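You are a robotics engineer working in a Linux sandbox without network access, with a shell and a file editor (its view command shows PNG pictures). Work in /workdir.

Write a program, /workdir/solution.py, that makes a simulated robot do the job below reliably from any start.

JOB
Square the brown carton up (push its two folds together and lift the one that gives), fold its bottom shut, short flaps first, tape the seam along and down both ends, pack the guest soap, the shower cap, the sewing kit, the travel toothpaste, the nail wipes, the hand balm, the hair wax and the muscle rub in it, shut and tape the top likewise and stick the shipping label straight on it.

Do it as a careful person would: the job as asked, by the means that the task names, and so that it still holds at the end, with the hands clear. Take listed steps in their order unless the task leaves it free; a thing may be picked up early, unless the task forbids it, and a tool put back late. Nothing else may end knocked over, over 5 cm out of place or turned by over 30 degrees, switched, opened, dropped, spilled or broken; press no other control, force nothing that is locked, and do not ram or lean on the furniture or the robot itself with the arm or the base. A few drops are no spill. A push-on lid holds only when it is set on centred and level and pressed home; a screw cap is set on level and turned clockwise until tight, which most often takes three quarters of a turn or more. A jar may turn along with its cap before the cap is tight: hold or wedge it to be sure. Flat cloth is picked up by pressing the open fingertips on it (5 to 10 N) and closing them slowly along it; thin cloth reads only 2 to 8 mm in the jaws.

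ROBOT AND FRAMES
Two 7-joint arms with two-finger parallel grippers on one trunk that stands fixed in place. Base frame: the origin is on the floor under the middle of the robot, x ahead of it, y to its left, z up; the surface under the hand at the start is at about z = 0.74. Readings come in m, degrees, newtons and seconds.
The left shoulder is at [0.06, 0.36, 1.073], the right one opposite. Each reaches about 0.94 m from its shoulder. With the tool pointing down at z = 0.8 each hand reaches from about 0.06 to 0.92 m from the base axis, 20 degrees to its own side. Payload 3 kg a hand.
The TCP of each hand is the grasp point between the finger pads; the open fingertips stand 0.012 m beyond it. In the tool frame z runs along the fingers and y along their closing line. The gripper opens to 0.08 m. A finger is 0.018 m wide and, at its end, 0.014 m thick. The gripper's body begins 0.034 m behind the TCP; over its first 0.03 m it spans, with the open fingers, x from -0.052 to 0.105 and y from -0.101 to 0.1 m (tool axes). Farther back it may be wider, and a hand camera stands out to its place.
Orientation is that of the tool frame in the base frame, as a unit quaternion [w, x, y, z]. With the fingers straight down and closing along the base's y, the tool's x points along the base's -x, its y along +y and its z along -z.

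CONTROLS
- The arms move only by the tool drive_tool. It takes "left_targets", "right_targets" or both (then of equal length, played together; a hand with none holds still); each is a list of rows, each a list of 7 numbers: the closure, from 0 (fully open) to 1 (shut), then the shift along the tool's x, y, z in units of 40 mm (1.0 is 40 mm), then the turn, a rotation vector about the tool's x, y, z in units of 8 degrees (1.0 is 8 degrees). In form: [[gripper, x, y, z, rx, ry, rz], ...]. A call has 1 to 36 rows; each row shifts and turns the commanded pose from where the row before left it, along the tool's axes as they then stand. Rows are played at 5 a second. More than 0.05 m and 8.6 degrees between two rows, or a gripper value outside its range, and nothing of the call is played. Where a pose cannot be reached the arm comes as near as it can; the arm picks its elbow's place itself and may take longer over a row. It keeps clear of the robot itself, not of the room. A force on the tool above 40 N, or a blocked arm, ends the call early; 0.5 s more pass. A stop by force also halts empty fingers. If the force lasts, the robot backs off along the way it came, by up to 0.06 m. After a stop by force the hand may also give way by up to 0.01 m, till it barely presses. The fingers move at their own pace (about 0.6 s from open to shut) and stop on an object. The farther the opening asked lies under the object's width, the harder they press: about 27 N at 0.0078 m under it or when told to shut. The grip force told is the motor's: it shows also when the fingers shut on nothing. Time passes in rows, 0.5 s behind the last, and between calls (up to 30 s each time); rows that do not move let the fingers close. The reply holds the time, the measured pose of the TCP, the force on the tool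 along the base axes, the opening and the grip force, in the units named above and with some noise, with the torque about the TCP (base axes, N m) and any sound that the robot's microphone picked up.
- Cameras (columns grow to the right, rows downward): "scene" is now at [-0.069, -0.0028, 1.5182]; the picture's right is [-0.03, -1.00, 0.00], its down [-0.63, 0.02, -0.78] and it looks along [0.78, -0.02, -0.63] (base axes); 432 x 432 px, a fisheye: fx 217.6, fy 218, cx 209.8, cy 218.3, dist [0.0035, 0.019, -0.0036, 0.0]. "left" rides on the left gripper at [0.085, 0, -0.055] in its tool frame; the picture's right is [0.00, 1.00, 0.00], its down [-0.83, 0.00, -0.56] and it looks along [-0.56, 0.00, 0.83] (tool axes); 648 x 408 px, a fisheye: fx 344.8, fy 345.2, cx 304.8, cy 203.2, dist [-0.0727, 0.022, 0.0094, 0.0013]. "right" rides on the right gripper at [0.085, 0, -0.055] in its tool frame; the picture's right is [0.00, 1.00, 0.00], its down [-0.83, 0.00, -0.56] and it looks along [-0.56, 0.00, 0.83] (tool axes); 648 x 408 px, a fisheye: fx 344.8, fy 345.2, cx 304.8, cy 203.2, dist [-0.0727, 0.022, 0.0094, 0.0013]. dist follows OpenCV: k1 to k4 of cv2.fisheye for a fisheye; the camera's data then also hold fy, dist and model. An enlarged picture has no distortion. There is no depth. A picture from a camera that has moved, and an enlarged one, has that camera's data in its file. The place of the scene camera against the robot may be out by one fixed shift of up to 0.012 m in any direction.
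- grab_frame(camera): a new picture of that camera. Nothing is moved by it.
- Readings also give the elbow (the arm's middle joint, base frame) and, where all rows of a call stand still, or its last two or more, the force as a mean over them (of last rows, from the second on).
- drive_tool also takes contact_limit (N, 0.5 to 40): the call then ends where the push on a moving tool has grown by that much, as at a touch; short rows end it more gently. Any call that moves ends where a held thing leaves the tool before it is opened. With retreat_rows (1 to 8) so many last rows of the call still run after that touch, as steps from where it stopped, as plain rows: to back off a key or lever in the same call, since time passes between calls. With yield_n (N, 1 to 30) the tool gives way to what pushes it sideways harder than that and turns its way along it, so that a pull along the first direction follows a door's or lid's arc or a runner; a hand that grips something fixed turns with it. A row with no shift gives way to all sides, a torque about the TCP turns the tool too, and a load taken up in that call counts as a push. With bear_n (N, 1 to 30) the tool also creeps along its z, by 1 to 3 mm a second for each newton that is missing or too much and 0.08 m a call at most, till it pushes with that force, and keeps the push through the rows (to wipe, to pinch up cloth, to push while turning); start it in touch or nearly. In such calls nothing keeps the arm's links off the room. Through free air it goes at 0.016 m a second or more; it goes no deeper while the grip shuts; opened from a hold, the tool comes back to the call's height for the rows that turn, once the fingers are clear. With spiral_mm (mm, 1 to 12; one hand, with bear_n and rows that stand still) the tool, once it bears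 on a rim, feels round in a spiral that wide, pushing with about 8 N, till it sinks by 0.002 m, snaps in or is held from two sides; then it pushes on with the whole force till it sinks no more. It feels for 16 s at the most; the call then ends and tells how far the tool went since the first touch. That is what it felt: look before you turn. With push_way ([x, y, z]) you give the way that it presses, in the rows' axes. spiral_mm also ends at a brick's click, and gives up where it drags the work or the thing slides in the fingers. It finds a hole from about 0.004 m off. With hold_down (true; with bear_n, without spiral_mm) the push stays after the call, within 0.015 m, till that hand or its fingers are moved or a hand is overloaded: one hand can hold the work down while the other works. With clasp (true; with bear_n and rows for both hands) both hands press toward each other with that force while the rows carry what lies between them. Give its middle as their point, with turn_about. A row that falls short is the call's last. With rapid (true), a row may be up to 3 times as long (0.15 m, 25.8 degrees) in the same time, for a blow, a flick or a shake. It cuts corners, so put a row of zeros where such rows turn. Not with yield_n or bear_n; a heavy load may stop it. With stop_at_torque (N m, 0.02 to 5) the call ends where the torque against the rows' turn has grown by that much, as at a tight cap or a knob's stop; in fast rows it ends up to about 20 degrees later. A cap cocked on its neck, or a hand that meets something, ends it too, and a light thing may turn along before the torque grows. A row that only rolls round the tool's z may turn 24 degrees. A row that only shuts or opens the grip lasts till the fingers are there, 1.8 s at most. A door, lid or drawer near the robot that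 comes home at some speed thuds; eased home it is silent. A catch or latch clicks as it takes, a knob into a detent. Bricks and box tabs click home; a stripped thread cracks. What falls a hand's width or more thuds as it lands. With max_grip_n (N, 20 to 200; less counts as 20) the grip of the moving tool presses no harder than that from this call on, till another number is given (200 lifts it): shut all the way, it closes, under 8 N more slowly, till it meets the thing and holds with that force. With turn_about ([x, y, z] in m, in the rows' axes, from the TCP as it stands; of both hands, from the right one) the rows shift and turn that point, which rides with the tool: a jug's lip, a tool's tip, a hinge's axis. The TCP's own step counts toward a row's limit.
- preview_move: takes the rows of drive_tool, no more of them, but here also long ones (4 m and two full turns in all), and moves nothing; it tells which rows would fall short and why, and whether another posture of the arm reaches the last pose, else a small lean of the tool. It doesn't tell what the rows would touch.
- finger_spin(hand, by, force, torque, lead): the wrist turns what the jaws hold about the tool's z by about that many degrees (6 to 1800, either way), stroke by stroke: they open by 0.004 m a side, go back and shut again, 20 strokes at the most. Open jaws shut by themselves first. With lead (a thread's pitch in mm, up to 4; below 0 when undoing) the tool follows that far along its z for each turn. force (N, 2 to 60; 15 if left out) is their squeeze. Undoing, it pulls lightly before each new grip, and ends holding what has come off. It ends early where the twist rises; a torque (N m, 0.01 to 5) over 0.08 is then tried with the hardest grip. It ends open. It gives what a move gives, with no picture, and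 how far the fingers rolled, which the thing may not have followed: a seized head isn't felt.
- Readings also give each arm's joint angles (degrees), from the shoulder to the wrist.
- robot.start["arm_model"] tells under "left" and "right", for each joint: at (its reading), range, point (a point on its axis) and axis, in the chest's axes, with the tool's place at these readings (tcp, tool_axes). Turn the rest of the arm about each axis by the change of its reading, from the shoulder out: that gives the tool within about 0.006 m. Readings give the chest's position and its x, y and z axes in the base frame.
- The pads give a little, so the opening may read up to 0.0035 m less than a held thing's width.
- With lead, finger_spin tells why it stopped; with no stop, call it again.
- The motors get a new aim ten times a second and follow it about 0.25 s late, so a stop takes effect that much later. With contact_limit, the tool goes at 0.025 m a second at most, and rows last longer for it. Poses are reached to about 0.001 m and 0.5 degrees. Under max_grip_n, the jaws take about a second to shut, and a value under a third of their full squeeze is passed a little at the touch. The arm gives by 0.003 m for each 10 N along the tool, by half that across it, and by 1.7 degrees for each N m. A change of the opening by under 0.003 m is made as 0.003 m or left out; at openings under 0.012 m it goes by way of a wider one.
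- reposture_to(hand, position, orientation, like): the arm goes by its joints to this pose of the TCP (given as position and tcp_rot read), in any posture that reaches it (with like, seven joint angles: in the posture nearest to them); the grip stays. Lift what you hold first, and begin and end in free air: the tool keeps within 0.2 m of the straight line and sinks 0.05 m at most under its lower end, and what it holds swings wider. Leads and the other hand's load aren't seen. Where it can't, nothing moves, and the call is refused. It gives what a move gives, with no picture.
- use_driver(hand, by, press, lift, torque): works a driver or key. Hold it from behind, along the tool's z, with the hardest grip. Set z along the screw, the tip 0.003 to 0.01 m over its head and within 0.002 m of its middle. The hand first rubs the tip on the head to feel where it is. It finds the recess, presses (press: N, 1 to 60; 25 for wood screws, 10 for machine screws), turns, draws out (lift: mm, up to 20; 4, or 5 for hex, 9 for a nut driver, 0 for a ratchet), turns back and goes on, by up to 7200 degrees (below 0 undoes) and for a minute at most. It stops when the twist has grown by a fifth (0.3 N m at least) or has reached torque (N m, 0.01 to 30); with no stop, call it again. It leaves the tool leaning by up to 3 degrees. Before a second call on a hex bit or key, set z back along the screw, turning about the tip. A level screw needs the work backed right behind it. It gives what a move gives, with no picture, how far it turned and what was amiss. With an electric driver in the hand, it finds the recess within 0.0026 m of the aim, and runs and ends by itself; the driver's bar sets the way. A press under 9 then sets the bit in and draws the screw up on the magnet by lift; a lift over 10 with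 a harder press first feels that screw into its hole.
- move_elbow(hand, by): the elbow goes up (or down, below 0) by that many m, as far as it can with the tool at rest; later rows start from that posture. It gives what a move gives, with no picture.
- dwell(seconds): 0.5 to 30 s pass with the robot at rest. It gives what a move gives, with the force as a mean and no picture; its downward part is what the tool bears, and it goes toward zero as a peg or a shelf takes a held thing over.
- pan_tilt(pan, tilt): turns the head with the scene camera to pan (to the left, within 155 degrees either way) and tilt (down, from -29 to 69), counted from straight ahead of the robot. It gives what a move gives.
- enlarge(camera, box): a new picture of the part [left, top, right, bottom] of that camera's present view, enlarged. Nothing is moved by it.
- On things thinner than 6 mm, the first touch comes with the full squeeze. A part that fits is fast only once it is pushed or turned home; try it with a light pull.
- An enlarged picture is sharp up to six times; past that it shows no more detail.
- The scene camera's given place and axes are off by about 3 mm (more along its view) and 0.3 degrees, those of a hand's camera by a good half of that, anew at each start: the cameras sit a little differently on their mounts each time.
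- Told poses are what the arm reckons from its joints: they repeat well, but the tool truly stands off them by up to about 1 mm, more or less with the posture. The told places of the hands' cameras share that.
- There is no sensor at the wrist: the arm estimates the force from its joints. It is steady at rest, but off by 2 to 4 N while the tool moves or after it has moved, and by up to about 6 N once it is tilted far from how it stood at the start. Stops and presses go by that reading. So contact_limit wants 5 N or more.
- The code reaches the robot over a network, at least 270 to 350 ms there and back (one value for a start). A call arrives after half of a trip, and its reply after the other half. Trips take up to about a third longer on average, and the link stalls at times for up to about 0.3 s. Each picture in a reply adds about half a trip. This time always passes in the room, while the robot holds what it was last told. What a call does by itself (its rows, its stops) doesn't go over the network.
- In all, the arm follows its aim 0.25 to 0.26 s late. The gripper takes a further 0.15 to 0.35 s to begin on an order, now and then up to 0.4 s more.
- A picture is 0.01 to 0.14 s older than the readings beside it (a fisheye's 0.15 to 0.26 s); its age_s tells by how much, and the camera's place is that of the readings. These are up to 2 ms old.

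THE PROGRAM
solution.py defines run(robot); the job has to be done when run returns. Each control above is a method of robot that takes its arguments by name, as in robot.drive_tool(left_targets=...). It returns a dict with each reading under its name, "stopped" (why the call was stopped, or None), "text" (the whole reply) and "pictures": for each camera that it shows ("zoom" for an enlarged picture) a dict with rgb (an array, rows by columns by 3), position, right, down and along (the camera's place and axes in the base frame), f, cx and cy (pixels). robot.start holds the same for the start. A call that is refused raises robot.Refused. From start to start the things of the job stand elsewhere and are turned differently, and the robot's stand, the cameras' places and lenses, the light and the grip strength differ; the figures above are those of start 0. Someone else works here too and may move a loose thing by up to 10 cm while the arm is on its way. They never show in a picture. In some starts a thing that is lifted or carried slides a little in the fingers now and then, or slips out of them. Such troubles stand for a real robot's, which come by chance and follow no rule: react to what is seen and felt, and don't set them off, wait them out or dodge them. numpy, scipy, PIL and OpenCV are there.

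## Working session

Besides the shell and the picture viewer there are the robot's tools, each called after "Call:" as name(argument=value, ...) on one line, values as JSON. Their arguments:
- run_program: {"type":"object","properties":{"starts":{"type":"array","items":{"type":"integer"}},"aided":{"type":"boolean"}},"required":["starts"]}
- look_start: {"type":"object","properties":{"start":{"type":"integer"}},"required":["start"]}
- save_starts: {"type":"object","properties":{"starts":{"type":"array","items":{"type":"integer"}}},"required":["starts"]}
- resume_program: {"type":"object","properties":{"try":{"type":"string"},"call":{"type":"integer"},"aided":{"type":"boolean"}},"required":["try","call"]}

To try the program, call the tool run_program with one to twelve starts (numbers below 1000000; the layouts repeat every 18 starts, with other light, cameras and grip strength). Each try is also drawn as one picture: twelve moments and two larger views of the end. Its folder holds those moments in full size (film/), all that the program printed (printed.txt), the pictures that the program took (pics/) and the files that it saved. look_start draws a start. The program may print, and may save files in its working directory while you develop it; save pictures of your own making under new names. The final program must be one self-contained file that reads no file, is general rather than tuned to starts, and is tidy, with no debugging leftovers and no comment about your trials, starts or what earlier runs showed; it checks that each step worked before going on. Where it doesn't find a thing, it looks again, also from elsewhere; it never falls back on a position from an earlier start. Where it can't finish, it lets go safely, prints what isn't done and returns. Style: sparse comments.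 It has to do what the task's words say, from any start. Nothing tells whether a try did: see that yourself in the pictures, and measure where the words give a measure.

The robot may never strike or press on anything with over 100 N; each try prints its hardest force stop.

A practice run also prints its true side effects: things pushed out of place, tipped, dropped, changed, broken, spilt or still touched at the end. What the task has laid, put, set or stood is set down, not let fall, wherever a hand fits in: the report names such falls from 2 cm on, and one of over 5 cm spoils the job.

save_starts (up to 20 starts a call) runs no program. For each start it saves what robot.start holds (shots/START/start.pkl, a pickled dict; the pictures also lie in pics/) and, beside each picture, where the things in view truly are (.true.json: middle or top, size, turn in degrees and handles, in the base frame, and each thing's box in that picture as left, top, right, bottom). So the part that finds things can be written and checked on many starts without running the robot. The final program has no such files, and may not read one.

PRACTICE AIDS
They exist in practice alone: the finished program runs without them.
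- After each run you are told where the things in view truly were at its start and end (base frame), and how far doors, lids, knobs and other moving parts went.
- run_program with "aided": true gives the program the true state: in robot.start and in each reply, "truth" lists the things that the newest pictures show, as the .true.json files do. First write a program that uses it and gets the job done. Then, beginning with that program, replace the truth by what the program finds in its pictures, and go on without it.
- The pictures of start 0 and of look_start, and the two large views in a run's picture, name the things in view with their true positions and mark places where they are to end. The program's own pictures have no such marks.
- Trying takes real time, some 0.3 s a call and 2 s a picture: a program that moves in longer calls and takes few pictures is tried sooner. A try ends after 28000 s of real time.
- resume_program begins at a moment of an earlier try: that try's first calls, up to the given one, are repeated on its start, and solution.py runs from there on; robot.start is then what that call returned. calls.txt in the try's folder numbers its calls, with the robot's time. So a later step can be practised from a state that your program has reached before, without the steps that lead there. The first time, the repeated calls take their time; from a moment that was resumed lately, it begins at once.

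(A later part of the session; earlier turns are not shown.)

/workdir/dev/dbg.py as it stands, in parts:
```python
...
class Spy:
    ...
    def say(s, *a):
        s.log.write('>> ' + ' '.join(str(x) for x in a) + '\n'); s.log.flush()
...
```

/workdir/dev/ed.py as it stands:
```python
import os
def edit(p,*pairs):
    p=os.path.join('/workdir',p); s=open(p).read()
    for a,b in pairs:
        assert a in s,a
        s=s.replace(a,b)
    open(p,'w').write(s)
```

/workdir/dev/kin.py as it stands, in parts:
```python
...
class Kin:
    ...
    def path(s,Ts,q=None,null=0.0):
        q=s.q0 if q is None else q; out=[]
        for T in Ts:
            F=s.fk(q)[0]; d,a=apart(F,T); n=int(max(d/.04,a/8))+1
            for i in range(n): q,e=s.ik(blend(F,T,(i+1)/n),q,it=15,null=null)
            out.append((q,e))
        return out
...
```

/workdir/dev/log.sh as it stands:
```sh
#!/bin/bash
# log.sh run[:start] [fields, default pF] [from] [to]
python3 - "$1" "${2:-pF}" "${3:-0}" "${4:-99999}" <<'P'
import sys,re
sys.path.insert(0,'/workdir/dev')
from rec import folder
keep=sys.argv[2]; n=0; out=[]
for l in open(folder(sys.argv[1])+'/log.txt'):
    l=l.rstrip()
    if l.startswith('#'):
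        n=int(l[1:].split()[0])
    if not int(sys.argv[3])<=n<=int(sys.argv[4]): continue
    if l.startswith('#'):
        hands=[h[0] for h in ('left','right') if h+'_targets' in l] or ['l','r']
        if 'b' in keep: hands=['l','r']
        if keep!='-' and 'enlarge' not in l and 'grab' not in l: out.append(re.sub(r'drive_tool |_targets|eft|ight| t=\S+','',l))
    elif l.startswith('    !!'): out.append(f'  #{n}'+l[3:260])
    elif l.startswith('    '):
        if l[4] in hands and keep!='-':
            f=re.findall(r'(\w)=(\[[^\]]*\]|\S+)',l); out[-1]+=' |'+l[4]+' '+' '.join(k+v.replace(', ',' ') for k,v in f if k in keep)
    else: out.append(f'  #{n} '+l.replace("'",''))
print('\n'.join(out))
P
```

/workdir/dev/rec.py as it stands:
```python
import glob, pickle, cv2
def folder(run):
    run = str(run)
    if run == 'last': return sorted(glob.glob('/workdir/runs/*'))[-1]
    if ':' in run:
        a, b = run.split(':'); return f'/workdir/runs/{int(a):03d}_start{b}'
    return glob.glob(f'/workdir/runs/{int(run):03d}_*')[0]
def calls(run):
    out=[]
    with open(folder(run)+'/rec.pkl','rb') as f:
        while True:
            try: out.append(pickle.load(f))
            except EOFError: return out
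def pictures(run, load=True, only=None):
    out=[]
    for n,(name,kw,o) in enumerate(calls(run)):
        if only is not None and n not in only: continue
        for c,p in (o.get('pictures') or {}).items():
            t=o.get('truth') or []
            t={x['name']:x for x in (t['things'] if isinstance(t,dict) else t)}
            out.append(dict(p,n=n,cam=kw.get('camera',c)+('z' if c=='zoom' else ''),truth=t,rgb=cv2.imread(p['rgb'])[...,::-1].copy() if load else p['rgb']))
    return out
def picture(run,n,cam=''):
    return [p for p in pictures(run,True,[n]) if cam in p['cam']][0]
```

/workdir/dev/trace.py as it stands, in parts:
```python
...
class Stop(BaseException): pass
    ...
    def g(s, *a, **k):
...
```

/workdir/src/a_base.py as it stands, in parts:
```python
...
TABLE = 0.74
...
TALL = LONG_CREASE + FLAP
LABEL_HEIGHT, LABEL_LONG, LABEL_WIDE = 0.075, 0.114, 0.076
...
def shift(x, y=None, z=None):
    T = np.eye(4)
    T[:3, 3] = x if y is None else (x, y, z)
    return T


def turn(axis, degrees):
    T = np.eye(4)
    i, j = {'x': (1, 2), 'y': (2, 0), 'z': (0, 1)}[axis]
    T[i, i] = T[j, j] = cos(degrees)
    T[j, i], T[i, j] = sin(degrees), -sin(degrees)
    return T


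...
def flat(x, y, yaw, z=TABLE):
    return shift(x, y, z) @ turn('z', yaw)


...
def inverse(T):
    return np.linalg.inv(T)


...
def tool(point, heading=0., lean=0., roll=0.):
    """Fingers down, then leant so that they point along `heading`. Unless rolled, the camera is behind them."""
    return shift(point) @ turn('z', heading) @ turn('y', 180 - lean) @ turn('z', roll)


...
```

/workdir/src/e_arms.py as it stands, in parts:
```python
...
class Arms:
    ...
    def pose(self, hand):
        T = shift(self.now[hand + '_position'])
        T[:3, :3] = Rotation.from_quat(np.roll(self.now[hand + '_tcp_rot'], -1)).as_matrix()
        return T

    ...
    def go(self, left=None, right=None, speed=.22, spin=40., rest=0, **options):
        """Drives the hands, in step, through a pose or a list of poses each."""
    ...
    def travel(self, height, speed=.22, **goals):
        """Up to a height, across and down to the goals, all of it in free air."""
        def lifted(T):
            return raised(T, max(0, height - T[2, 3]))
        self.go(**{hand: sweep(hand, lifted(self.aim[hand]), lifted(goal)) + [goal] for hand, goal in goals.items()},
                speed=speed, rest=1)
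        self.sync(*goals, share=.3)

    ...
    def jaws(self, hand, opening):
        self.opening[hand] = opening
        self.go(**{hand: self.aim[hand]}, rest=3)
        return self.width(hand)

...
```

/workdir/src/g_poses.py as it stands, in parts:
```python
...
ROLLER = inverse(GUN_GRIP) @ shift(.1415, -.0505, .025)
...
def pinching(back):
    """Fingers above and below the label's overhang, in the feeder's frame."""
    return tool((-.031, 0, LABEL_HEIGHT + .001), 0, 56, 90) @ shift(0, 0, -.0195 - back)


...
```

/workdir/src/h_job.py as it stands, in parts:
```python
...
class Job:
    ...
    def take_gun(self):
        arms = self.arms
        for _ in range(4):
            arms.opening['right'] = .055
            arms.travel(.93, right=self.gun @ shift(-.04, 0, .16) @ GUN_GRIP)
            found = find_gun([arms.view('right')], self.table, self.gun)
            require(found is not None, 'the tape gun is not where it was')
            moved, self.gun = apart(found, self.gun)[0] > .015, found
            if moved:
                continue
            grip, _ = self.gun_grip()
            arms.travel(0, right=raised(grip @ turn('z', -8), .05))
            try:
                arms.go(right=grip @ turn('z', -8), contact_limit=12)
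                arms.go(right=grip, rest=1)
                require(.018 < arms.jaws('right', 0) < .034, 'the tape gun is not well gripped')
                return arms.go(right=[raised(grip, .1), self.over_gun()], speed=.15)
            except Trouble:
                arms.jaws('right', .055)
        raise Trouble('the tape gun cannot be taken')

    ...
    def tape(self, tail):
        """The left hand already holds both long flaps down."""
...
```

```bash
cd /workdir; dev/log.sh 67:40 pFMwg 319 324 | cut -c1-170; grep -n "right_targets" runs/066_start36/log.txt | tail -30 | head -3;  dev/log.sh 66 pFMwg 404 420 | cut -c1-170 | grep -B3 -A2 'w0.000'| head -20; dev/log.sh 67:38 bpF 117 121 | cut -c1-170;  dev/log.sh 67:39 bpF 313 315 | cut -c1-170; python3 - <<'E'
import sys; sys.path.insert(0,'/workdir/dev')
from t2 import *
for run in ('67:39','67:40','62:36'):
    for n,(k,kw,o) in enumerate(calls(run)):
        t=o.get('truth')
        if t and n<8:
            for x in (t['things'] if isinstance(t,dict) else t):
                if 'label' in x['name'] and n in (6,): print(run,n,{k:v for k,v in x.items() if k!='box'})
E
```

```text
#319 r=15 |r p[0.8148 -0.5353 0.9266] F[-3.1 -0.2 -1.5] M[0.08 -0.67 -0.01] w0.0504 g0.0
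#320 r=5 |r p[0.823 -0.5344 0.8501] F[-3.1 0.4 -1.8] M[0.0 -0.53 0.2] w0.0504 g0.0
#321 r=5 |r p[0.8558 -0.528 0.8279] F[-2.3 -0.6 -1.4] M[-0.02 -0.36 0.15] w0.0504 g0.1
#322 r=4 |r p[0.857 -0.5284 0.8326] F[-3.1 0.9 5.7] M[0.02 -0.57 0.23] w0.0005 g35.5
#323 r=14 |r p[0.8259 -0.5337 0.9477] F[-3.3 0.3 -2.8] M[0.08 -0.59 0.03] w0.0005 g35.9
#324 r=16 |r p[0.5998 -0.3996 1.021] F[-3.1 0.9 -0.8] M[-0.03 -0.5 0.19] w0.0005 g36.1
50:#15 t=900.1 drive_tool right_targets=2
53:#16 t=901.8 drive_tool right_targets=4
57:#17 t=904.0 drive_tool right_targets=6
#117 r=3 |l p[0.5508 0.0031 0.9329] F[-1.7 0.1 16.9] |r p[0.695 -0.37 0.7671] F[-2.1 -1.5 1.1]
#118 r=4 |l p[0.5508 0.0031 0.9329] F[-1.3 0.1 16.5] |r p[0.6957 -0.3702 0.7674] F[0.1 -1.8 3.6]
#119 r=10 |l p[0.551 0.0029 0.936] F[0.2 0.8 7.9] |r p[0.6957 -0.37 0.8632] F[-0.6 -0.1 1.0]
  #119 !! stopped in row 4 (right hand): the held thing left the tool; the commanded pose is now the measured one
#120 r=4 |l p[0.551 0.0028 0.936] F[0.3 0.9 8.1] |r p[0.6953 -0.3699 0.8634] F[-0.9 -0.1 0.8]
#121 r=4 |l p[0.551 0.0027 0.9359] F[0.5 0.6 7.4] |r p[0.6549 -0.3684 0.9276] F[-0.3 -1.7 3.1]
#313 r=3 |l p[0.4996 0.4496 1.0499] F[-0.4 -1.5 0.2] |r p[0.5904 -0.0261 0.8884] F[1.2 0.2 0.5]
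#314 r=2 contact_limit=12 |l p[0.4997 0.4496 1.0499] F[-0.3 -1.8 0.1] |r p[0.5903 -0.0255 0.8249] F[0.5 1.8 2.7]
  #314 !! stopped in row 2 (right hand): the force on the tool changed by as much as was asked; the commanded pose now lies on the row's line, as far along as the tool go
#315 r=4 |l p[0.4998 0.4496 1.0498] F[-0.3 -1.8 0.2] |r p[0.5902 -0.0266 0.824] F[1.2 1.6 -1.4]
67:39 6 {'name': 'shipping label', 'centre': [0.795, -0.505, 0.815], 'size': [0.076, 0.114, 0.0], 'yaw': -90.0, 'tilt': 0, 'foot_top_z': [0.814, 0.816]}
67:39 6 {'name': 'label feeder', 'centre': [0.821, -0.505, 0.777], 'size': [0.12, 0.118, 0.075], 'yaw': -90.0, 'tilt': 0, 'foot_top_z': [0.74, 0.815]}
67:40 6 {'name': 'shipping label', 'centre': [0.903, -0.52, 0.815], 'size': [0.076, 0.114, 0.0], 'yaw': -80.0, 'tilt': 0, 'foot_top_z': [0.814, 0.816]}
62:36 6 {'name': 'shipping label', 'centre': [0.795, -0.555, 0.815], 'size': [0.076, 0.114, 0.0], 'yaw': -90.0, 'tilt': 0, 'foot_top_z': [0.814, 0.816]}
62:36 6 {'name': 'label feeder', 'centre': [0.821, -0.555, 0.777], 'size': [0.12, 0.118, 0.075], 'yaw': -90.0, 'tilt': 0, 'foot_top_z': [0.74, 0.815]}
```

```bash
cd /workdir; cat dev/exp.sh dev/x9.py | cut -c1-220
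```

```text
#!/bin/bash
# exp.sh file : solution = src + Spy + an experiment that defines exp(r)
cd /workdir; cat src/*.py dev/dbg.py dev/$1 > solution.py
cat >> solution.py <<'P'

def run(robot):
    import traceback
    r = Spy(robot)
    try: exp(r)
    except Exception: r.say('CRASH', traceback.format_exc()[-900:])
P
python3 -m py_compile solution.py
def walls(r,j,tag):
    a=j.arms; C=j.carton
    a.opening.update(left=0,right=0)
    a.travel(C[2,3]+.16,left=C@tool((-.2,.12,.15),-30), right=C@tool((.15,-.1,.11),150,-10))
    for h in SIDE: a.view(h)
    r.say('walls',tag,C[:3,3],yaw_of(C))
def setup(r,C,height,gun,label):
    j=Job(r); a=j.arms; a.opening.update(right=0,left=.058)
    j.carton,j.height,j.gun,j.label,j.spot=C,height,gun,label,flat(.645,0,0)
    j.table=Plan.heights([block((.52,1.08),(-.7,.45),[1])])>0
    return j
def finish(r,j):
    a=j.arms
    try: j.roll_tape()
    except Trouble as e: r.say('TROUBLE',e)
    j.put_gun_back(); a.move_by(left=(0,.02,.06)); j.look_at_carton(j.carton,np.full(4,90))
    r.say(j.flaps)
def exp(r):
    j=setup(r,flat(.6403,-.003,1,TABLE+TOP),TOP,flat(.719,-.421,2),flat(.795,-.555,0))
    finish(r,j)
    go=j.arms.go; a=j.arms
    def zoom(cam,point,half):
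        p=r._r.grab_frame(camera=cam)['pictures'][cam]
        d=np.array([p['right'],p['down'],p['along']])@(point-p['position']); rr=np.hypot(*d[:2]); t=np.arctan2(rr,d[2])
        u,v=p['cx']+p['f']*t*d[0]/rr,p['cy']+p['f']*t*d[1]/rr
        return [int(u-half),int(v-half),int(u+half),int(v+half)]
    box=zoom('scene',apply(j.carton,(0,-.03,TOP)),36)
    def spy(*a,**k):
        go(*a,**k)
        p=j.arms.pose('right')[:3,3]
        if p[2]<.96 and p[1]>-.2: r.enlarge(camera='scene',box=box)
    j.arms.go=spy
    j.stick_label(); j.arms.go=go
    C=j.carton
    a.opening['right']=.08
    a.travel(1,right=C@tool((0,-.16,TOP+.045),90,35)); a.view('right')
    a.travel(1.05,right=tool((.8,-.2,1.02),0,55)); a.view('right')
    r.enlarge(camera='right',box=zoom('right',np.array([1.09,-.15,.84]),130))
```

```bash
cd /workdir; cat > dev/x10.py <<'E'
def zoom(r,cam,point,half):
    p=r._r.grab_frame(camera=cam)['pictures'][cam]
    d=np.array([p['right'],p['down'],p['along']])@(np.array(point)-p['position']); rr=np.hypot(*d[:2]); t=np.arctan2(rr,d[2])
    t*=np.polyval([*p['dist'][::-1],1],t*t)
    u,v=p['cx']+p['f']*t*d[0]/rr,p['cy']+p['f']*t*d[1]/rr
    return [int(u-half),int(v-half*.75),int(u+half),int(v+half*.75)]
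def exp(r):
    a=Arms(r); a.opening.update(left=.08,right=.05)
    a.travel(1,left=tool((.72,-.2,.92),-85,40))
    box=zoom(r,'left',(.755,-.505,.82),54)
    for w in (.05,.03,.02,.014,.01,.004,0):
        try: a.jaws('right',w)
        except Trouble as e: r.say(e)
        r.enlarge(camera='left',box=box)
    r.grab_frame(camera='right')
E
dev/exp.sh x10.py
```

```text
(no output)
```

Call:
resume_program(try="067_start39", call=389, aided=true)

```text
start 39: the program ran to its end; ended at 906 s after 17 calls; force stops 1, the hardest at 40 N; side effects: parcel label is still touched; guest soap was let fall 4 cm into its place; shower cap was let fall 4 cm into its place; hand balm was let fall 3 cm into its place; hair wax was let fall 4 cm into its place; muscle rub was let fall 3 cm into its place; picture: runs/068_start39/film.png
truly, at the start (base frame, m): brown carton middle [0.677, -0.001, 0.742], turned -95.0 degrees; guest soap middle [0.606, 0.204, 0.753], turned -115.0 degrees; brown carton inside top [0.632, 0.003, 0.818], turned -95.0 degrees; shower cap middle [0.878, 0.073, 0.752], turned 58.0 degrees; sewing kit middle [0.884, -0.041, 0.751], turned 152.0 degrees; travel toothpaste middle [0.682, 0.38, 0.753], turned 39.0 degrees; nail wipes middle [0.826, 0.204, 0.755], turned 12.0 degrees; hand balm middle [0.681, 0.159, 0.758], turned -55.0 degrees; hair wax middle [0.571, 0.343, 0.758], turned -143.0 degrees; muscle rub middle [0.697, 0.24, 0.758], turned -102.0 degrees; shipping label middle [0.795, -0.505, 0.815], turned -90.0 degrees; brown carton back bottom flap middle [0.574, -0.142, 0.751], turned to 0.0 degrees (shut 90.0, open 0.0); brown carton back wall middle [0.663, -0.15, 0.751], turned to 178.0 degrees (shut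 90.0, open 0.0); brown carton front bottom flap middle [0.588, 0.008, 0.742], turned to 0.0 degrees (shut 90.0, open 0.0); brown carton left bottom flap middle [0.595, 0.042, 0.748], turned to 0.0 degrees (shut 90.0, open 0.0); brown carton back top flap middle [0.751, -0.158, 0.751], turned to 0.0 degrees (shut 90.0, open 0.0)
truly, at the end (base frame, m): shipping label middle [0.797, -0.505, 0.826], turned -90.0 degrees; label feeder middle [0.821, -0.505, 0.777], turned -90.0 degrees; red tape gun middle [0.716, -0.369, 0.769], turned 1.0 degrees; brown carton back top flap middle [0.648, -0.04, 0.843], turned to 90.1 degrees (shut 90.0, open 0.0); brown carton front top flap middle [0.64, 0.037, 0.843], turned to 90.2 degrees (shut 90.0, open 0.0); brown carton left wall middle [0.532, -0.004, 0.792], turned to 87.5 degrees (shut 90.0, open 0.0); leaflet middle [1.099, -0.1, 0.873], turned -90.0 degrees
truly, parts that move: brown carton back bottom flap turns from 90 (shut) to 0 (open) degrees: 0 at the start, 0 to 90.3 on the way, 90 at the end; brown carton back wall turns from 90 (shut) to 0 (open) degrees: 178 at the start, 45 to 178 on the way, 92.5 at the end; brown carton front bottom flap turns from 90 (shut) to 0 (open) degrees: 0 at the start, -1 to 90.3 on the way, 90 at the end; brown carton left bottom flap turns from 90 (shut) to 0 (open) degrees: 0 at the start, 0 to 164 on the way, 89.7 at the end; brown carton back top flap turns from 90 (shut) to 0 (open) degrees: 0 at the start, -141 to 90.3 on the way, 90.1 at the end; brown carton front top flap turns from 90 (shut) to 0 (open) degrees: 0 at the start, -136.9 to 90.3 on the way, 90.2 at the end; brown carton left wall turns from 90 (shut) to 0 (open) degrees: 2 at the start, 2 to 135 on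 the way, 87.5 at the end; brown carton left top flap turns from 90 (shut) to 0 (open) degrees: 0 at the start, 0 to 107.2 on the way, 89.9 at the end
```

```bash
cd /workdir; dev/log.sh 68 pFw | cut -c1-150 | grep -v enl; python3 dev/show.py 68 4 380 zoom right
```

```text
#1 l=19 |l p[0.7199 -0.1995 0.9209] F[0.5 0.7 0.2] w0.0796
#2 r=4 |r p[0.7482 -0.5049 0.8266] F[1.0 0.5 -1.8] w0.0499
#4 r=4 |r p[0.7482 -0.5049 0.8266] F[1.2 0.5 -2.0] w0.0299
#6 r=4 |r p[0.7482 -0.5049 0.8266] F[0.9 0.2 -1.9] w0.0199
#8 r=4 |r p[0.7482 -0.5049 0.8266] F[1.0 0.4 -2.2] w0.0139
#10 r=4 |r p[0.7482 -0.5049 0.8266] F[0.9 0.5 -1.9] w0.0098
#12 r=4 |r p[0.7484 -0.5049 0.8271] F[2.1 0.3 0.2] w0.0045
#14 r=4 |r p[0.7494 -0.5053 0.832] F[-1.9 0.5 3.3] w0.0004
  #14 !! stopped in row 2 (right hand): the force on the tool passed its limit at 40 N (the readings are from after the stop); the commanded pose is n
  #14 >> stopped in row 2 (right hand): the force on the tool passed its limit at 40 N (the readings are from after the stop); the commanded pose is n
1
```

View /tmp/a.png

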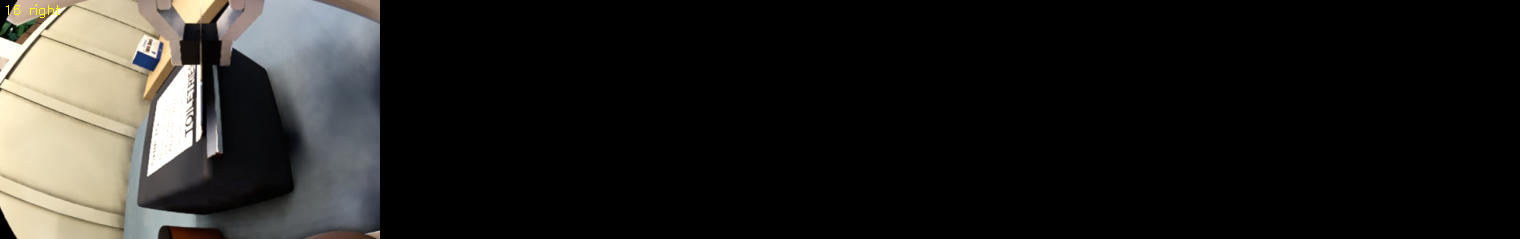

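```bash
cd /workdir; ls runs/068_start39/p; python3 - <<'E'
import cv2,glob,numpy as np
fs=sorted(glob.glob('/workdir/runs/068_start39/p/*'))
fs=[f for f in fs if 'zoom' in f or 'left' in f][-6:]
ims=[cv2.resize(cv2.imread(f),(500,375)) for f in fs]
cv2.imwrite('/tmp/a.png',np.vstack([np.hstack(ims[:3]),np.hstack(ims[3:])]))
E
```

```text
003_zoom.png
005_zoom.png
007_zoom.png
009_zoom.png
011_zoom.png
013_zoom.png
015_zoom.png
016_right.png
```

View /tmp/a.png

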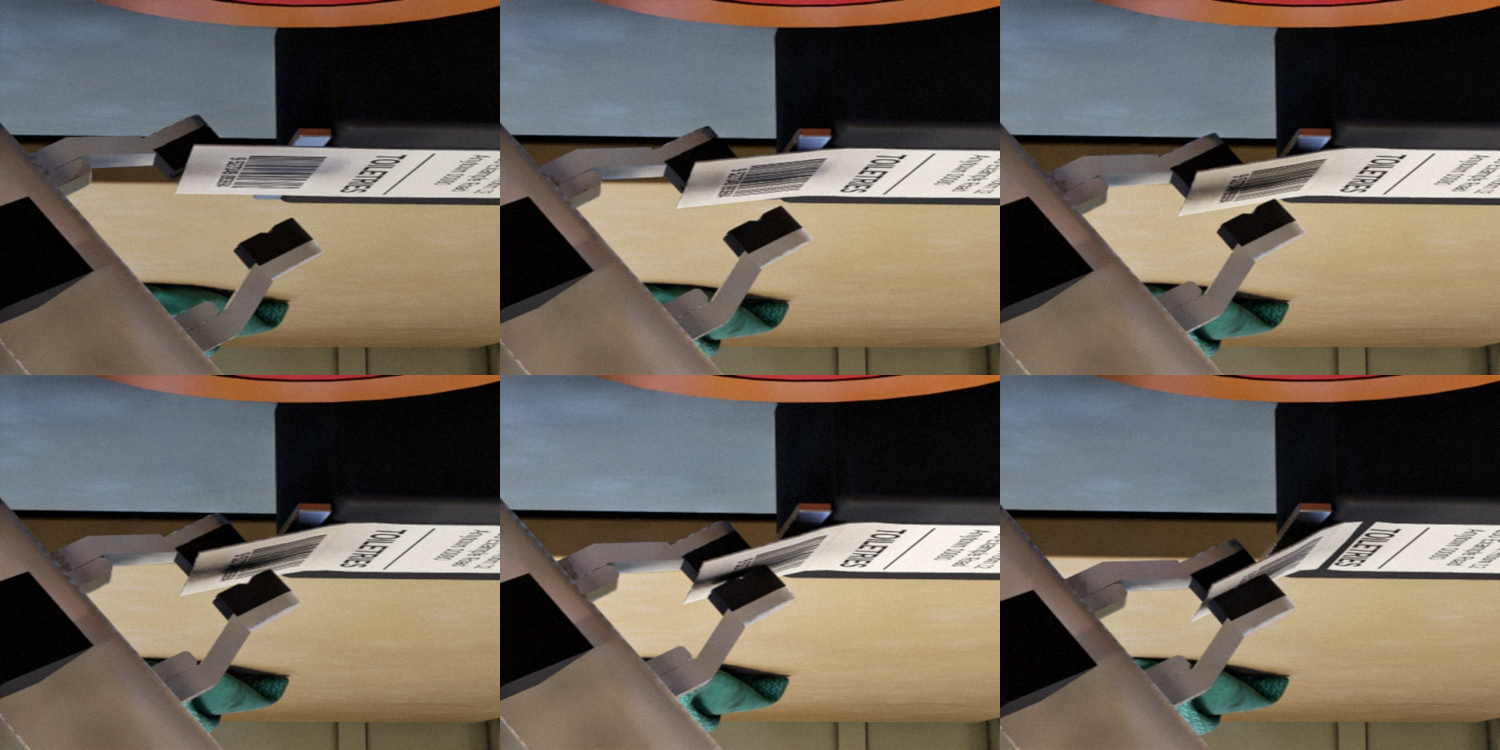

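```bash
cd /workdir
python3 - <<'E'
import sys; sys.path.insert(0,'/workdir/dev')
from ed import edit
edit('src/g_poses.py',
('''    """Fingers above and below the label's overhang, in the feeder's frame."""
    return tool((-.031, 0, LABEL_HEIGHT + .001), 0, 56, 90) @ shift(0, 0, -.0195 - back)''',
'''    """Fingers above and below the label's overhang, pointing at the line where it bends up from the feeder."""
    return tool((-.019, 0, LABEL_HEIGHT + .0005), 0, 56, 90) @ shift(0, 0, -.0315 - back)'''))
edit('src/h_job.py',
("        arms.opening['right'] = .05\n        arms.travel(.98, left=tool((.55, .35, 1))","        arms.opening['right'] = .06\n        arms.travel(.98, left=tool((.55, .35, 1))"))
E
cat > dev/x11.py <<'E'
exec(open('/workdir/dev/x10.py').read().split('def exp')[0])
def exp(r):
    a=Arms(r); a.opening.update(left=.05,right=0)
    C=flat(.64,.0035,.1,TABLE+TALL)
    def look(tag):
        o=r.grab_frame(camera='right'); g=r.fresh.get('red tape gun'); r.say(tag,g and {k:g[k] for k in g if k in('centre','yaw','tilt','foot_top_z')},{k[-10:]:v['centre'] for k,v in r.fresh.items() if 'wall' in k})
        p=(a.pose('right')@ROLLER)[:3,3]; r.say('roller',p)
        r.enlarge(camera='right',box=zoom(r,'right',p,90))
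        r.enlarge(camera='scene',box=zoom(r,'scene',p,36))
    look('free')
    for dx in (.011,.004,.004,.004):
        a.go(right=shift(dx,0,0)@a.aim['right'],speed=.02,rest=2); look(dx)
E
dev/exp.sh x11.py
```

```text
(no output)
```

Call:
resume_program(try="067_start37", call=182, aided=true)

```text
start 37: the program ran to its end; ended at 402 s after 3 calls; force stops 0; side effects: parcel front bottom is still touched; parcel gun is still touched; picture: runs/069_start37/film.png
truly, at the start (base frame, m): brown carton middle [0.693, -0.145, 0.742], turned -102.0 degrees; guest soap middle [0.783, 0.245, 0.753], turned 73.0 degrees; brown carton inside top [0.649, -0.136, 0.818], turned -102.0 degrees; shower cap middle [0.918, 0.187, 0.752], turned 21.0 degrees; sewing kit middle [0.901, -0.077, 0.751], turned 90.0 degrees; travel toothpaste middle [0.854, 0.038, 0.753], turned -40.0 degrees; nail wipes middle [0.757, 0.091, 0.755], turned 106.0 degrees; hand balm middle [0.657, 0.27, 0.758], turned 173.0 degrees; hair wax middle [0.552, 0.036, 0.758], turned -171.0 degrees; muscle rub middle [0.639, 0.138, 0.758], turned 149.0 degrees; shipping label middle [0.772, -0.654, 0.815], turned -67.0 degrees; brown carton back bottom flap middle [0.576, -0.274, 0.751], turned to 0.0 degrees (shut 90.0, open 0.0); brown carton right bottom flap middle [0.572, -0.309, 0.744], turned to -0.0 degrees (shut 90.0, open 0.0); brown carton back wall middle [0.663, -0.292, 0.751], turned to 178.0 degrees (shut 90.0, open 0.0); brown carton front bottom flap middle [0.606, -0.127, 0.742], turned to 0.0 degrees (shut 90.0, open 0.0); brown carton back top flap middle [0.75, -0.31, 0.751], turned to 0.0 degrees (shut 90.0, open 0.0)
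truly, at the end (base frame, m): brown carton middle [0.644, 0.079, 0.866], turned 180.0 degrees; guest soap middle [0.788, 0.236, 0.753], turned 90.0 degrees; brown carton inside top [0.644, 0.002, 0.911], turned 180.0 degrees; shower cap middle [0.751, 0.314, 0.752], turned -120.0 degrees; travel toothpaste middle [0.813, 0.413, 0.753], turned 0.0 degrees; nail wipes middle [0.839, 0.324, 0.755], turned 119.0 degrees; hand balm middle [0.676, 0.337, 0.758], turned -175.0 degrees; hair wax middle [0.578, 0.273, 0.758], turned -150.0 degrees; muscle rub middle [0.602, 0.349, 0.758], turned 179.0 degrees; shipping label middle [0.772, -0.654, 0.815], turned -67.0 degrees; brown carton front bottom flap middle [0.644, 0.041, 0.917], turned to 90.3 degrees (shut 90.0, open 0.0); red tape gun middle [0.412, 0.001, 1.021], turned 0.0 degrees; brown carton left bottom flap middle [0.714, 0.003, 0.913], turned to 90.0 degrees (shut 90.0, open 0.0); brown carton right bottom flap middle [0.567, 0.001, 0.913], turned to 90.1 degrees (shut 90.0, open 0.0); brown carton back bottom flap middle [0.637, -0.036, 0.917], turned to 90.2 degrees (shut 90.0, open 0.0); brown carton right wall middle [0.529, 0.003, 0.866], turned to 87.4 degrees (shut 90.0, open 0.0)
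truly, parts that move: brown carton back bottom flap turns from 90 (shut) to 0 (open) degrees: 0 at the start, 0 to 90.3 on the way, 90.2 at the end; brown carton right bottom flap turns from 90 (shut) to 0 (open) degrees: -0 at the start, -0 to 164.2 on the way, 90.1 at the end; brown carton back wall turns from 90 (shut) to 0 (open) degrees: 178 at the start, 45 to 178 on the way, 92.6 at the end; brown carton front bottom flap turns from 90 (shut) to 0 (open) degrees: 0 at the start, -1 to 90.3 on the way, 90.3 at the end; brown carton back top flap turns from 90 (shut) to 0 (open) degrees: 0 at the start, 0 to 0 on the way, 0 at the end; brown carton left wall turns from 90 (shut) to 0 (open) degrees: 2 at the start, 2 to 135 on the way, 87.4 at the end; brown carton left bottom flap turns from 90 (shut) to 0 (open) degrees: 0 at the start, 0 to 165.1 on the way, 90 at the end; brown carton left top flap turns from 90 (shut) to 0 (open) degrees: 0 at the start, 0 to 0 on the way, 0 at the end
```

```bash
cd /workdir; dev/log.sh 69 pFMw | cut -c1-400 | tail -20; ls runs/069_start37/p
```

```text
  #1 >> free {centre: [0.412, 0.001, 1.021], yaw: 0.0, tilt: 83, foot_top_z: [0.89, 1.152]} {}
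  #1 >> roller [0.5071 0.0027 0.9048]
  #1 >> CRASH Traceback (most recent call last):
  #1   File "solution.py", line 1613, in run
  #1   File "solution.py", line 1606, in exp |l 
  #1   File "solution.py", line 1604, in look |r 
  #1   File "solution.py", line 1578, in call
  #1 Refused: 420 is not a number from 0 to 408
  #1 
001_right.png
```

```bash
cd /workdir; sed -i "s/        r.enlarge(camera='right',box=zoom(r,'right',p,90))//" dev/x11.py; dev/exp.sh x11.py; python3 dev/show.py 69 1 900 right
```

```text
1
```

View /tmp/a.png

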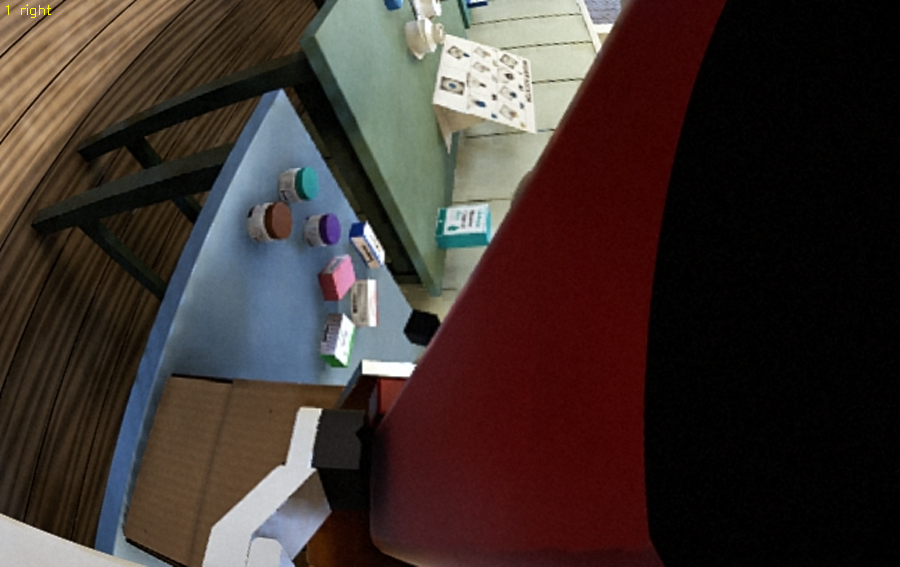

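Call:
resume_program(try="067_start37", call=182, aided=true)

```text
start 37: the program ran to its end; ended at 415 s after 19 calls; force stops 0; side effects: parcel front bottom is still touched; parcel gun is still touched; picture: runs/070_start37/film.png
truly, at the start (base frame, m): brown carton middle [0.693, -0.145, 0.742], turned -102.0 degrees; guest soap middle [0.783, 0.245, 0.753], turned 73.0 degrees; brown carton inside top [0.649, -0.136, 0.818], turned -102.0 degrees; shower cap middle [0.918, 0.187, 0.752], turned 21.0 degrees; sewing kit middle [0.901, -0.077, 0.751], turned 90.0 degrees; travel toothpaste middle [0.854, 0.038, 0.753], turned -40.0 degrees; nail wipes middle [0.757, 0.091, 0.755], turned 106.0 degrees; hand balm middle [0.657, 0.27, 0.758], turned 173.0 degrees; hair wax middle [0.552, 0.036, 0.758], turned -171.0 degrees; muscle rub middle [0.639, 0.138, 0.758], turned 149.0 degrees; shipping label middle [0.772, -0.654, 0.815], turned -67.0 degrees; brown carton back bottom flap middle [0.576, -0.274, 0.751], turned to 0.0 degrees (shut 90.0, open 0.0); brown carton right bottom flap middle [0.572, -0.309, 0.744], turned to -0.0 degrees (shut 90.0, open 0.0); brown carton back wall middle [0.663, -0.292, 0.751], turned to 178.0 degrees (shut 90.0, open 0.0); brown carton front bottom flap middle [0.606, -0.127, 0.742], turned to 0.0 degrees (shut 90.0, open 0.0); brown carton back top flap middle [0.75, -0.31, 0.751], turned to 0.0 degrees (shut 90.0, open 0.0)
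truly, at the end (base frame, m): brown carton middle [0.645, 0.079, 0.866], turned -180.0 degrees; guest soap middle [0.788, 0.236, 0.753], turned 90.0 degrees; shower cap middle [0.751, 0.314, 0.752], turned -120.0 degrees; travel toothpaste middle [0.813, 0.413, 0.753], turned 0.0 degrees; nail wipes middle [0.839, 0.324, 0.755], turned 119.0 degrees; hand balm middle [0.676, 0.337, 0.758], turned -175.0 degrees; hair wax middle [0.578, 0.273, 0.758], turned -150.0 degrees; muscle rub middle [0.602, 0.349, 0.758], turned 179.0 degrees; brown carton front bottom flap middle [0.645, 0.041, 0.917], turned to 90.3 degrees (shut 90.0, open 0.0); red tape gun middle [0.432, -0.004, 1.014], turned -3.0 degrees; brown carton right bottom flap middle [0.568, 0.001, 0.913], turned to 90.0 degrees (shut 90.0, open 0.0); brown carton back bottom flap middle [0.639, -0.036, 0.917], turned to 90.1 degrees (shut 90.0, open 0.0); brown carton right wall middle [0.53, 0.002, 0.866], turned to 87.5 degrees (shut 90.0, open 0.0); brown carton left wall middle [0.754, 0.003, 0.866], turned to 87.5 degrees (shut 90.0, open 0.0); brown carton front top flap middle [0.645, 0.079, 0.778], turned to 0.6 degrees (shut 90.0, open 0.0); brown carton right top flap middle [0.53, 0.002, 0.782], turned to -0.0 degrees (shut 90.0, open 0.0)
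truly, parts that move: brown carton back bottom flap turns from 90 (shut) to 0 (open) degrees: 0 at the start, 0 to 90.3 on the way, 90.1 at the end; brown carton right bottom flap turns from 90 (shut) to 0 (open) degrees: -0 at the start, -0 to 90.1 on the way, 90 at the end; brown carton back wall turns from 90 (shut) to 0 (open) degrees: 178 at the start, 92.6 to 178 on the way, 92.6 at the end; brown carton front bottom flap turns from 90 (shut) to 0 (open) degrees: 0 at the start, 0 to 90.3 on the way, 90.3 at the end; brown carton back top flap turns from 90 (shut) to 0 (open) degrees: 0 at the start, 0 to 1 on the way, 0.9 at the end; brown carton right wall turns from 90 (shut) to 0 (open) degrees: 87.4 at the start, 87.4 to 87.5 on the way, 87.5 at the end; brown carton front top flap turns from 90 (shut) to 0 (open) degrees: 0.3 at the start, 0.3 to 0.6 on the way, 0.6 at the end; brown carton right top flap turns from 90 (shut) to 0 (open) degrees: -0 at the start, -0 to -0 on the way, -0 at the end
```

```bash
cd /workdir; dev/log.sh 70 pFMw | cut -c1-200 | grep -v enl; python3 - <<'E'
import cv2,glob,numpy as np
fs=sorted(glob.glob('/workdir/runs/070_start37/p/*zoom*'))[:3]
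ims=[cv2.resize(cv2.imread(f),(500,375)) for f in fs]
cv2.imwrite('/tmp/a.png',np.hstack(ims))
E
dev/log.sh 67:40 pFMw 119 123;  dev/log.sh 67:39 pFMw 152 156
```

```text
  #1 >> free {centre: [0.412, 0.0, 1.02], yaw: 0.0, tilt: 87, foot_top_z: [0.889, 1.151]} {right wall: [0.529, 0.003, 0.866],  back wall: [0.637, -0.075, 0.866]}
  #1 >> roller [0.5077 0.0025 0.9051]
#3 r=5 |r p[0.3735 0.0011 1.0272] F[-4.7 1.1 -1.9] M[-0.29 1.11 0.17] w0.0278
  #3 !! heard: rip
  #4 >> 0.011 {centre: [0.421, -0.002, 1.019], yaw: -2.0, tilt: 89, foot_top_z: [0.885, 1.152]} {right wall: [0.53, 0.002, 0.866],  back wall: [0.639, -0.074, 0.866]}
  #4 >> roller [0.5152 0.0032 0.903 ]
#6 r=4 |r p[0.3774 0.0006 1.0268] F[-7.2 0.6 -2.0] M[-0.25 1.19 -0.05] w0.0286
  #6 !! heard: rip
  #7 >> 0.004 {centre: [0.425, -0.004, 1.017], yaw: -3.0, tilt: 89, foot_top_z: [0.88, 1.153]} {right wall: [0.53, 0.002, 0.866],  back wall: [0.639, -0.074, 0.866]}
  #7 >> roller [0.5189 0.0025 0.9024]
#9 r=4 |r p[0.3812 0.001 1.027] F[-8.6 0.0 -0.7] M[-0.33 1.16 0.05] w0.0294
  #10 >> 0.004 {centre: [0.428, -0.004, 1.015], yaw: -3.0, tilt: 89, foot_top_z: [0.876, 1.154]} {right wall: [0.53, 0.002, 0.866]}
  #10 >> roller [0.5227 0.0033 0.9026]
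#12 r=4 |r p[0.3851 0.0009 1.0271] F[-8.8 0.1 -1.0] M[-0.31 1.23 0.21] w0.0301
  #13 >> 0.004 {centre: [0.432, -0.004, 1.014], yaw: -3.0, tilt: 89, foot_top_z: [0.873, 1.156]} {right wall: [0.53, 0.002, 0.866],  left wall: [0.754, 0.003, 0.866]}
  #13 >> roller [0.526  0.0033 0.902 ]
#119 r=36 |r p[0.3711 0.0025 1.027] F[-2.4 -0.2 -4.6] M[0.09 0.24 -0.21] w0.0266
#120 r=4 |r p[0.3797 0.0022 1.0263] F[-8.7 0.5 -4.7] M[-0.08 0.87 -0.41] w0.0269
  #120 !! heard: rip
#121 r=2 |r p[0.3811 0.0019 1.0258] F[-9.6 0.6 -3.8] M[-0.04 1.05 -0.34] w0.0269
#122 r=2 |r p[0.3816 0.0022 1.0263] F[-8.7 0.9 -4.6] M[-0.06 1.05 -0.39] w0.0269
#123 r=6 |r p[0.3816 0.0018 1.0056] F[-8.9 2.4 -4.3] M[0.1 0.85 -0.28] w0.0269
  #123 !! heard: rip
#152 r=36 |r p[0.3699 0.005 1.0238] F[0.5 1.4 -4.5] M[0.05 0.29 -0.09] w0.0265
#153 r=4 |r p[0.3793 0.0047 1.0228] F[-6.6 2.7 -5.7] M[0.16 1.28 -0.33] w0.0268
  #153 !! heard: rip
#154 r=2 |r p[0.3813 0.0046 1.0229] F[-8.1 1.2 -5.0] M[0.24 1.16 -0.4] w0.0269
#155 r=2 |r p[0.3829 0.0042 1.0231] F[-7.3 1.5 -5.4] M[0.24 1.07 -0.41] w0.0269
#156 r=2 |r p[0.3839 0.0046 1.0226] F[-8.1 1.7 -5.8] M[0.42 0.97 -0.32] w0.0269
```

View /tmp/a.png

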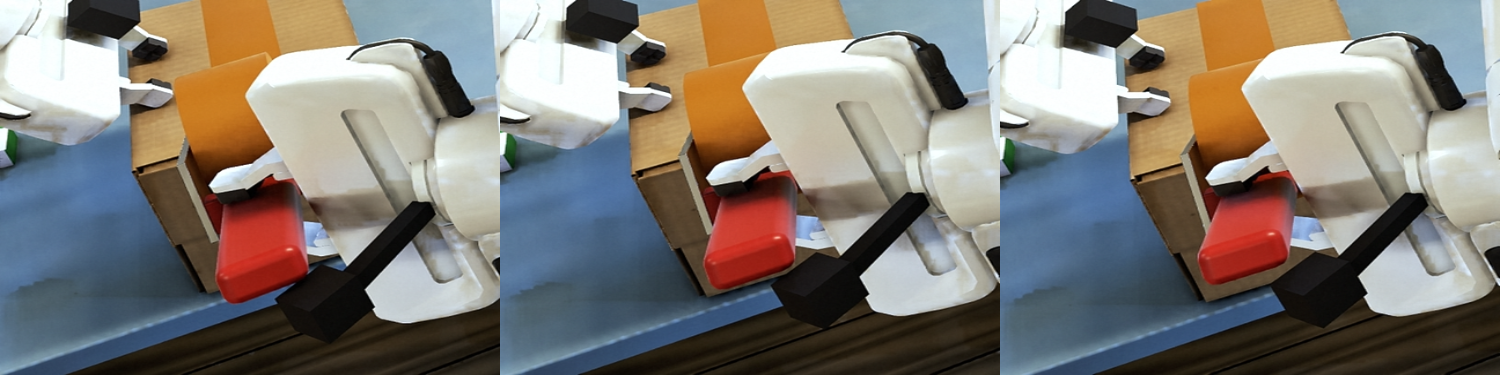

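```bash
cd /workdir; cat > dev/x11.py <<'E'
exec(open('/workdir/dev/x10.py').read().split('def exp')[0])
def exp(r):
    a=Arms(r); a.opening.update(left=.05,right=0)
    def look(tag,pic=False):
        o=r.grab_frame(camera='right'); g=r.fresh.get('red tape gun'); r.say(tag,g and {k:g[k] for k in g if k in('centre','yaw','tilt','foot_top_z')})
        p=(a.pose('right')@ROLLER)[:3,3]
        if pic: r.enlarge(camera='scene',box=zoom(r,'scene',p,36))
    look('contact',1)
    P=a.aim['right']@ROLLER
    def at(dx,dy,dz,yaw,pitch=0):
        T=shift(P[:3,3]+(dx,dy,dz))@turn('z',yaw)@turn('y',-pitch)@shift(-P[:3,3])@P@inverse(ROLLER)
        a.go(right=T,speed=.02,spin=10,rest=1); look((dx,dy,dz,yaw,pitch))
    at(0,0,-.006,0)
    at(0,0,-.008,4); at(0,0,-.010,8); at(0,0,-.012,-4); at(0,0,-.014,-8); at(0,0,-.016,0)
    at(0,0,-.018,0,10); at(.003,0,-.02,0,10); at(.006,0,-.03,0,10)
E
dev/exp.sh x11.py
```

```text
(no output)
```

Call:
resume_program(try="067_start37", call=184, aided=true)

```text
start 37: the program ran to its end; ended at 427 s after 21 calls; force stops 0; side effects: parcel front bottom is still touched; parcel gun is still touched; picture: runs/071_start37/film.png
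truly, at the start (base frame, m): brown carton middle [0.693, -0.145, 0.742], turned -102.0 degrees; guest soap middle [0.783, 0.245, 0.753], turned 73.0 degrees; brown carton inside top [0.649, -0.136, 0.818], turned -102.0 degrees; shower cap middle [0.918, 0.187, 0.752], turned 21.0 degrees; sewing kit middle [0.901, -0.077, 0.751], turned 90.0 degrees; travel toothpaste middle [0.854, 0.038, 0.753], turned -40.0 degrees; nail wipes middle [0.757, 0.091, 0.755], turned 106.0 degrees; hand balm middle [0.657, 0.27, 0.758], turned 173.0 degrees; hair wax middle [0.552, 0.036, 0.758], turned -171.0 degrees; muscle rub middle [0.639, 0.138, 0.758], turned 149.0 degrees; shipping label middle [0.772, -0.654, 0.815], turned -67.0 degrees; brown carton back bottom flap middle [0.576, -0.274, 0.751], turned to 0.0 degrees (shut 90.0, open 0.0); brown carton right bottom flap middle [0.572, -0.309, 0.744], turned to -0.0 degrees (shut 90.0, open 0.0); brown carton back wall middle [0.663, -0.292, 0.751], turned to 178.0 degrees (shut 90.0, open 0.0); brown carton front bottom flap middle [0.606, -0.127, 0.742], turned to 0.0 degrees (shut 90.0, open 0.0); brown carton back top flap middle [0.75, -0.31, 0.751], turned to 0.0 degrees (shut 90.0, open 0.0)
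truly, at the end (base frame, m): brown carton middle [0.646, 0.08, 0.866], turned -179.0 degrees; guest soap middle [0.788, 0.236, 0.753], turned 90.0 degrees; brown carton inside top [0.647, 0.003, 0.911], turned -179.0 degrees; shower cap middle [0.751, 0.314, 0.752], turned -120.0 degrees; travel toothpaste middle [0.813, 0.413, 0.753], turned 0.0 degrees; nail wipes middle [0.839, 0.324, 0.755], turned 119.0 degrees; hand balm middle [0.676, 0.337, 0.758], turned -175.0 degrees; hair wax middle [0.578, 0.273, 0.758], turned -150.0 degrees; muscle rub middle [0.602, 0.349, 0.758], turned 179.0 degrees; brown carton front bottom flap middle [0.646, 0.042, 0.917], turned to 90.3 degrees (shut 90.0, open 0.0); red tape gun middle [0.412, -0.005, 0.966], turned -6.0 degrees; brown carton right bottom flap middle [0.57, 0.001, 0.913], turned to 90.0 degrees (shut 90.0, open 0.0); brown carton back bottom flap middle [0.641, -0.035, 0.917], turned to 90.0 degrees (shut 90.0, open 0.0); brown carton right wall middle [0.532, 0.002, 0.866], turned to 87.5 degrees (shut 90.0, open 0.0); brown carton back wall middle [0.641, -0.074, 0.866], turned to 92.5 degrees (shut 90.0, open 0.0); brown carton front top flap middle [0.646, 0.079, 0.778], turned to 0.9 degrees (shut 90.0, open 0.0)
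truly, parts that move: brown carton back bottom flap turns from 90 (shut) to 0 (open) degrees: 0 at the start, 0 to 90.3 on the way, 90 at the end; brown carton right bottom flap turns from 90 (shut) to 0 (open) degrees: -0 at the start, -0 to 90.1 on the way, 90 at the end; brown carton back wall turns from 90 (shut) to 0 (open) degrees: 178 at the start, 92.5 to 178 on the way, 92.5 at the end; brown carton front bottom flap turns from 90 (shut) to 0 (open) degrees: 0 at the start, 0 to 90.3 on the way, 90.3 at the end; brown carton back top flap turns from 90 (shut) to 0 (open) degrees: 0 at the start, 0 to 0.9 on the way, 0.9 at the end; brown carton right wall turns from 90 (shut) to 0 (open) degrees: 87.4 at the start, 87.4 to 87.5 on the way, 87.5 at the end; brown carton front top flap turns from 90 (shut) to 0 (open) degrees: 0.3 at the start, 0.3 to 0.9 on the way, 0.9 at the end; brown carton right top flap turns from 90 (shut) to 0 (open) degrees: -0 at the start, -0 to -0 on the way, -0 at the end
```

```bash
cd /workdir; dev/log.sh 71 pFMw | cut -c1-200 | grep -v enl
```

```text
  #1 >> contact {centre: [0.423, -0.005, 1.017], yaw: -5.0, tilt: 87, foot_top_z: [0.881, 1.154]}
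#3 r=3 |r p[0.3771 0.0011 1.0213] F[-6.3 1.0 -1.2] M[-0.21 1.06 0.18] w0.0284
  #4 >> (0, 0, -0.006, 0, 0) {centre: [0.424, -0.005, 1.012], yaw: -5.0, tilt: 87, foot_top_z: [0.875, 1.148]}
#5 r=4 |r p[0.378 -0.0082 1.0187] F[-6.5 1.7 -0.3] M[-0.35 1.25 -0.05] w0.0287
  #6 >> (0, 0, -0.008, 4, 0) {centre: [0.425, -0.011, 1.009], yaw: -2.0, tilt: 87, foot_top_z: [0.871, 1.146]}
#7 r=4 |r p[0.3788 -0.0185 1.0169] F[-5.6 1.3 0.6] M[-0.45 1.41 0.11] w0.0291
  #8 >> (0, 0, -0.01, 8, 0) {centre: [0.425, -0.019, 1.006], yaw: 2.0, tilt: 88, foot_top_z: [0.868, 1.145]}
#9 r=9 |r p[0.379 0.0107 1.0149] F[-1.6 -1.0 -2.7] M[-0.13 0.35 0.25] w0.0291
  #10 >> (0, 0, -0.012, -4, 0) {centre: [0.425, 0.001, 1.005], yaw: -10.0, tilt: 88, foot_top_z: [0.868, 1.142]}
#11 r=4 |r p[0.3795 0.0208 1.0131] F[-3.2 -3.5 -1.3] M[-0.16 0.38 0.14] w0.029
  #12 >> (0, 0, -0.014, -8, 0) {centre: [0.425, 0.008, 1.004], yaw: -14.0, tilt: 88, foot_top_z: [0.867, 1.14]}
#13 r=6 |r p[0.3783 0.0007 1.0109] F[-2.4 1.8 -1.5] M[-0.33 0.84 0.08] w0.0289
  #14 >> (0, 0, -0.016, 0, 0) {centre: [0.425, -0.005, 1.001], yaw: -6.0, tilt: 87, foot_top_z: [0.864, 1.138]}
#15 r=10 |r p[0.3593 0.0011 0.9821] F[-4.1 -0.7 -0.4] M[-0.39 1.16 0.48] w0.029
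  #16 >> (0, 0, -0.018, 0, 10) {centre: [0.407, -0.005, 0.98], yaw: -5.0, tilt: 88, foot_top_z: [0.86, 1.1]}
#17 r=2 |r p[0.3613 0.0008 0.9795] F[-8.5 -1.5 -1.1] M[-0.21 1.29 0.31] w0.0291
  #18 >> (0.003, 0, -0.02, 0, 10) {centre: [0.409, -0.005, 0.977], yaw: -5.0, tilt: 88, foot_top_z: [0.856, 1.098]}
#19 r=4 |r p[0.3647 0.0012 0.9697] F[-9.4 0.1 1.9] M[-0.45 1.25 0.15] w0.0298
  #20 >> (0.006, 0, -0.03, 0, 10) {centre: [0.412, -0.005, 0.966], yaw: -6.0, tilt: 88, foot_top_z: [0.843, 1.089]}
```

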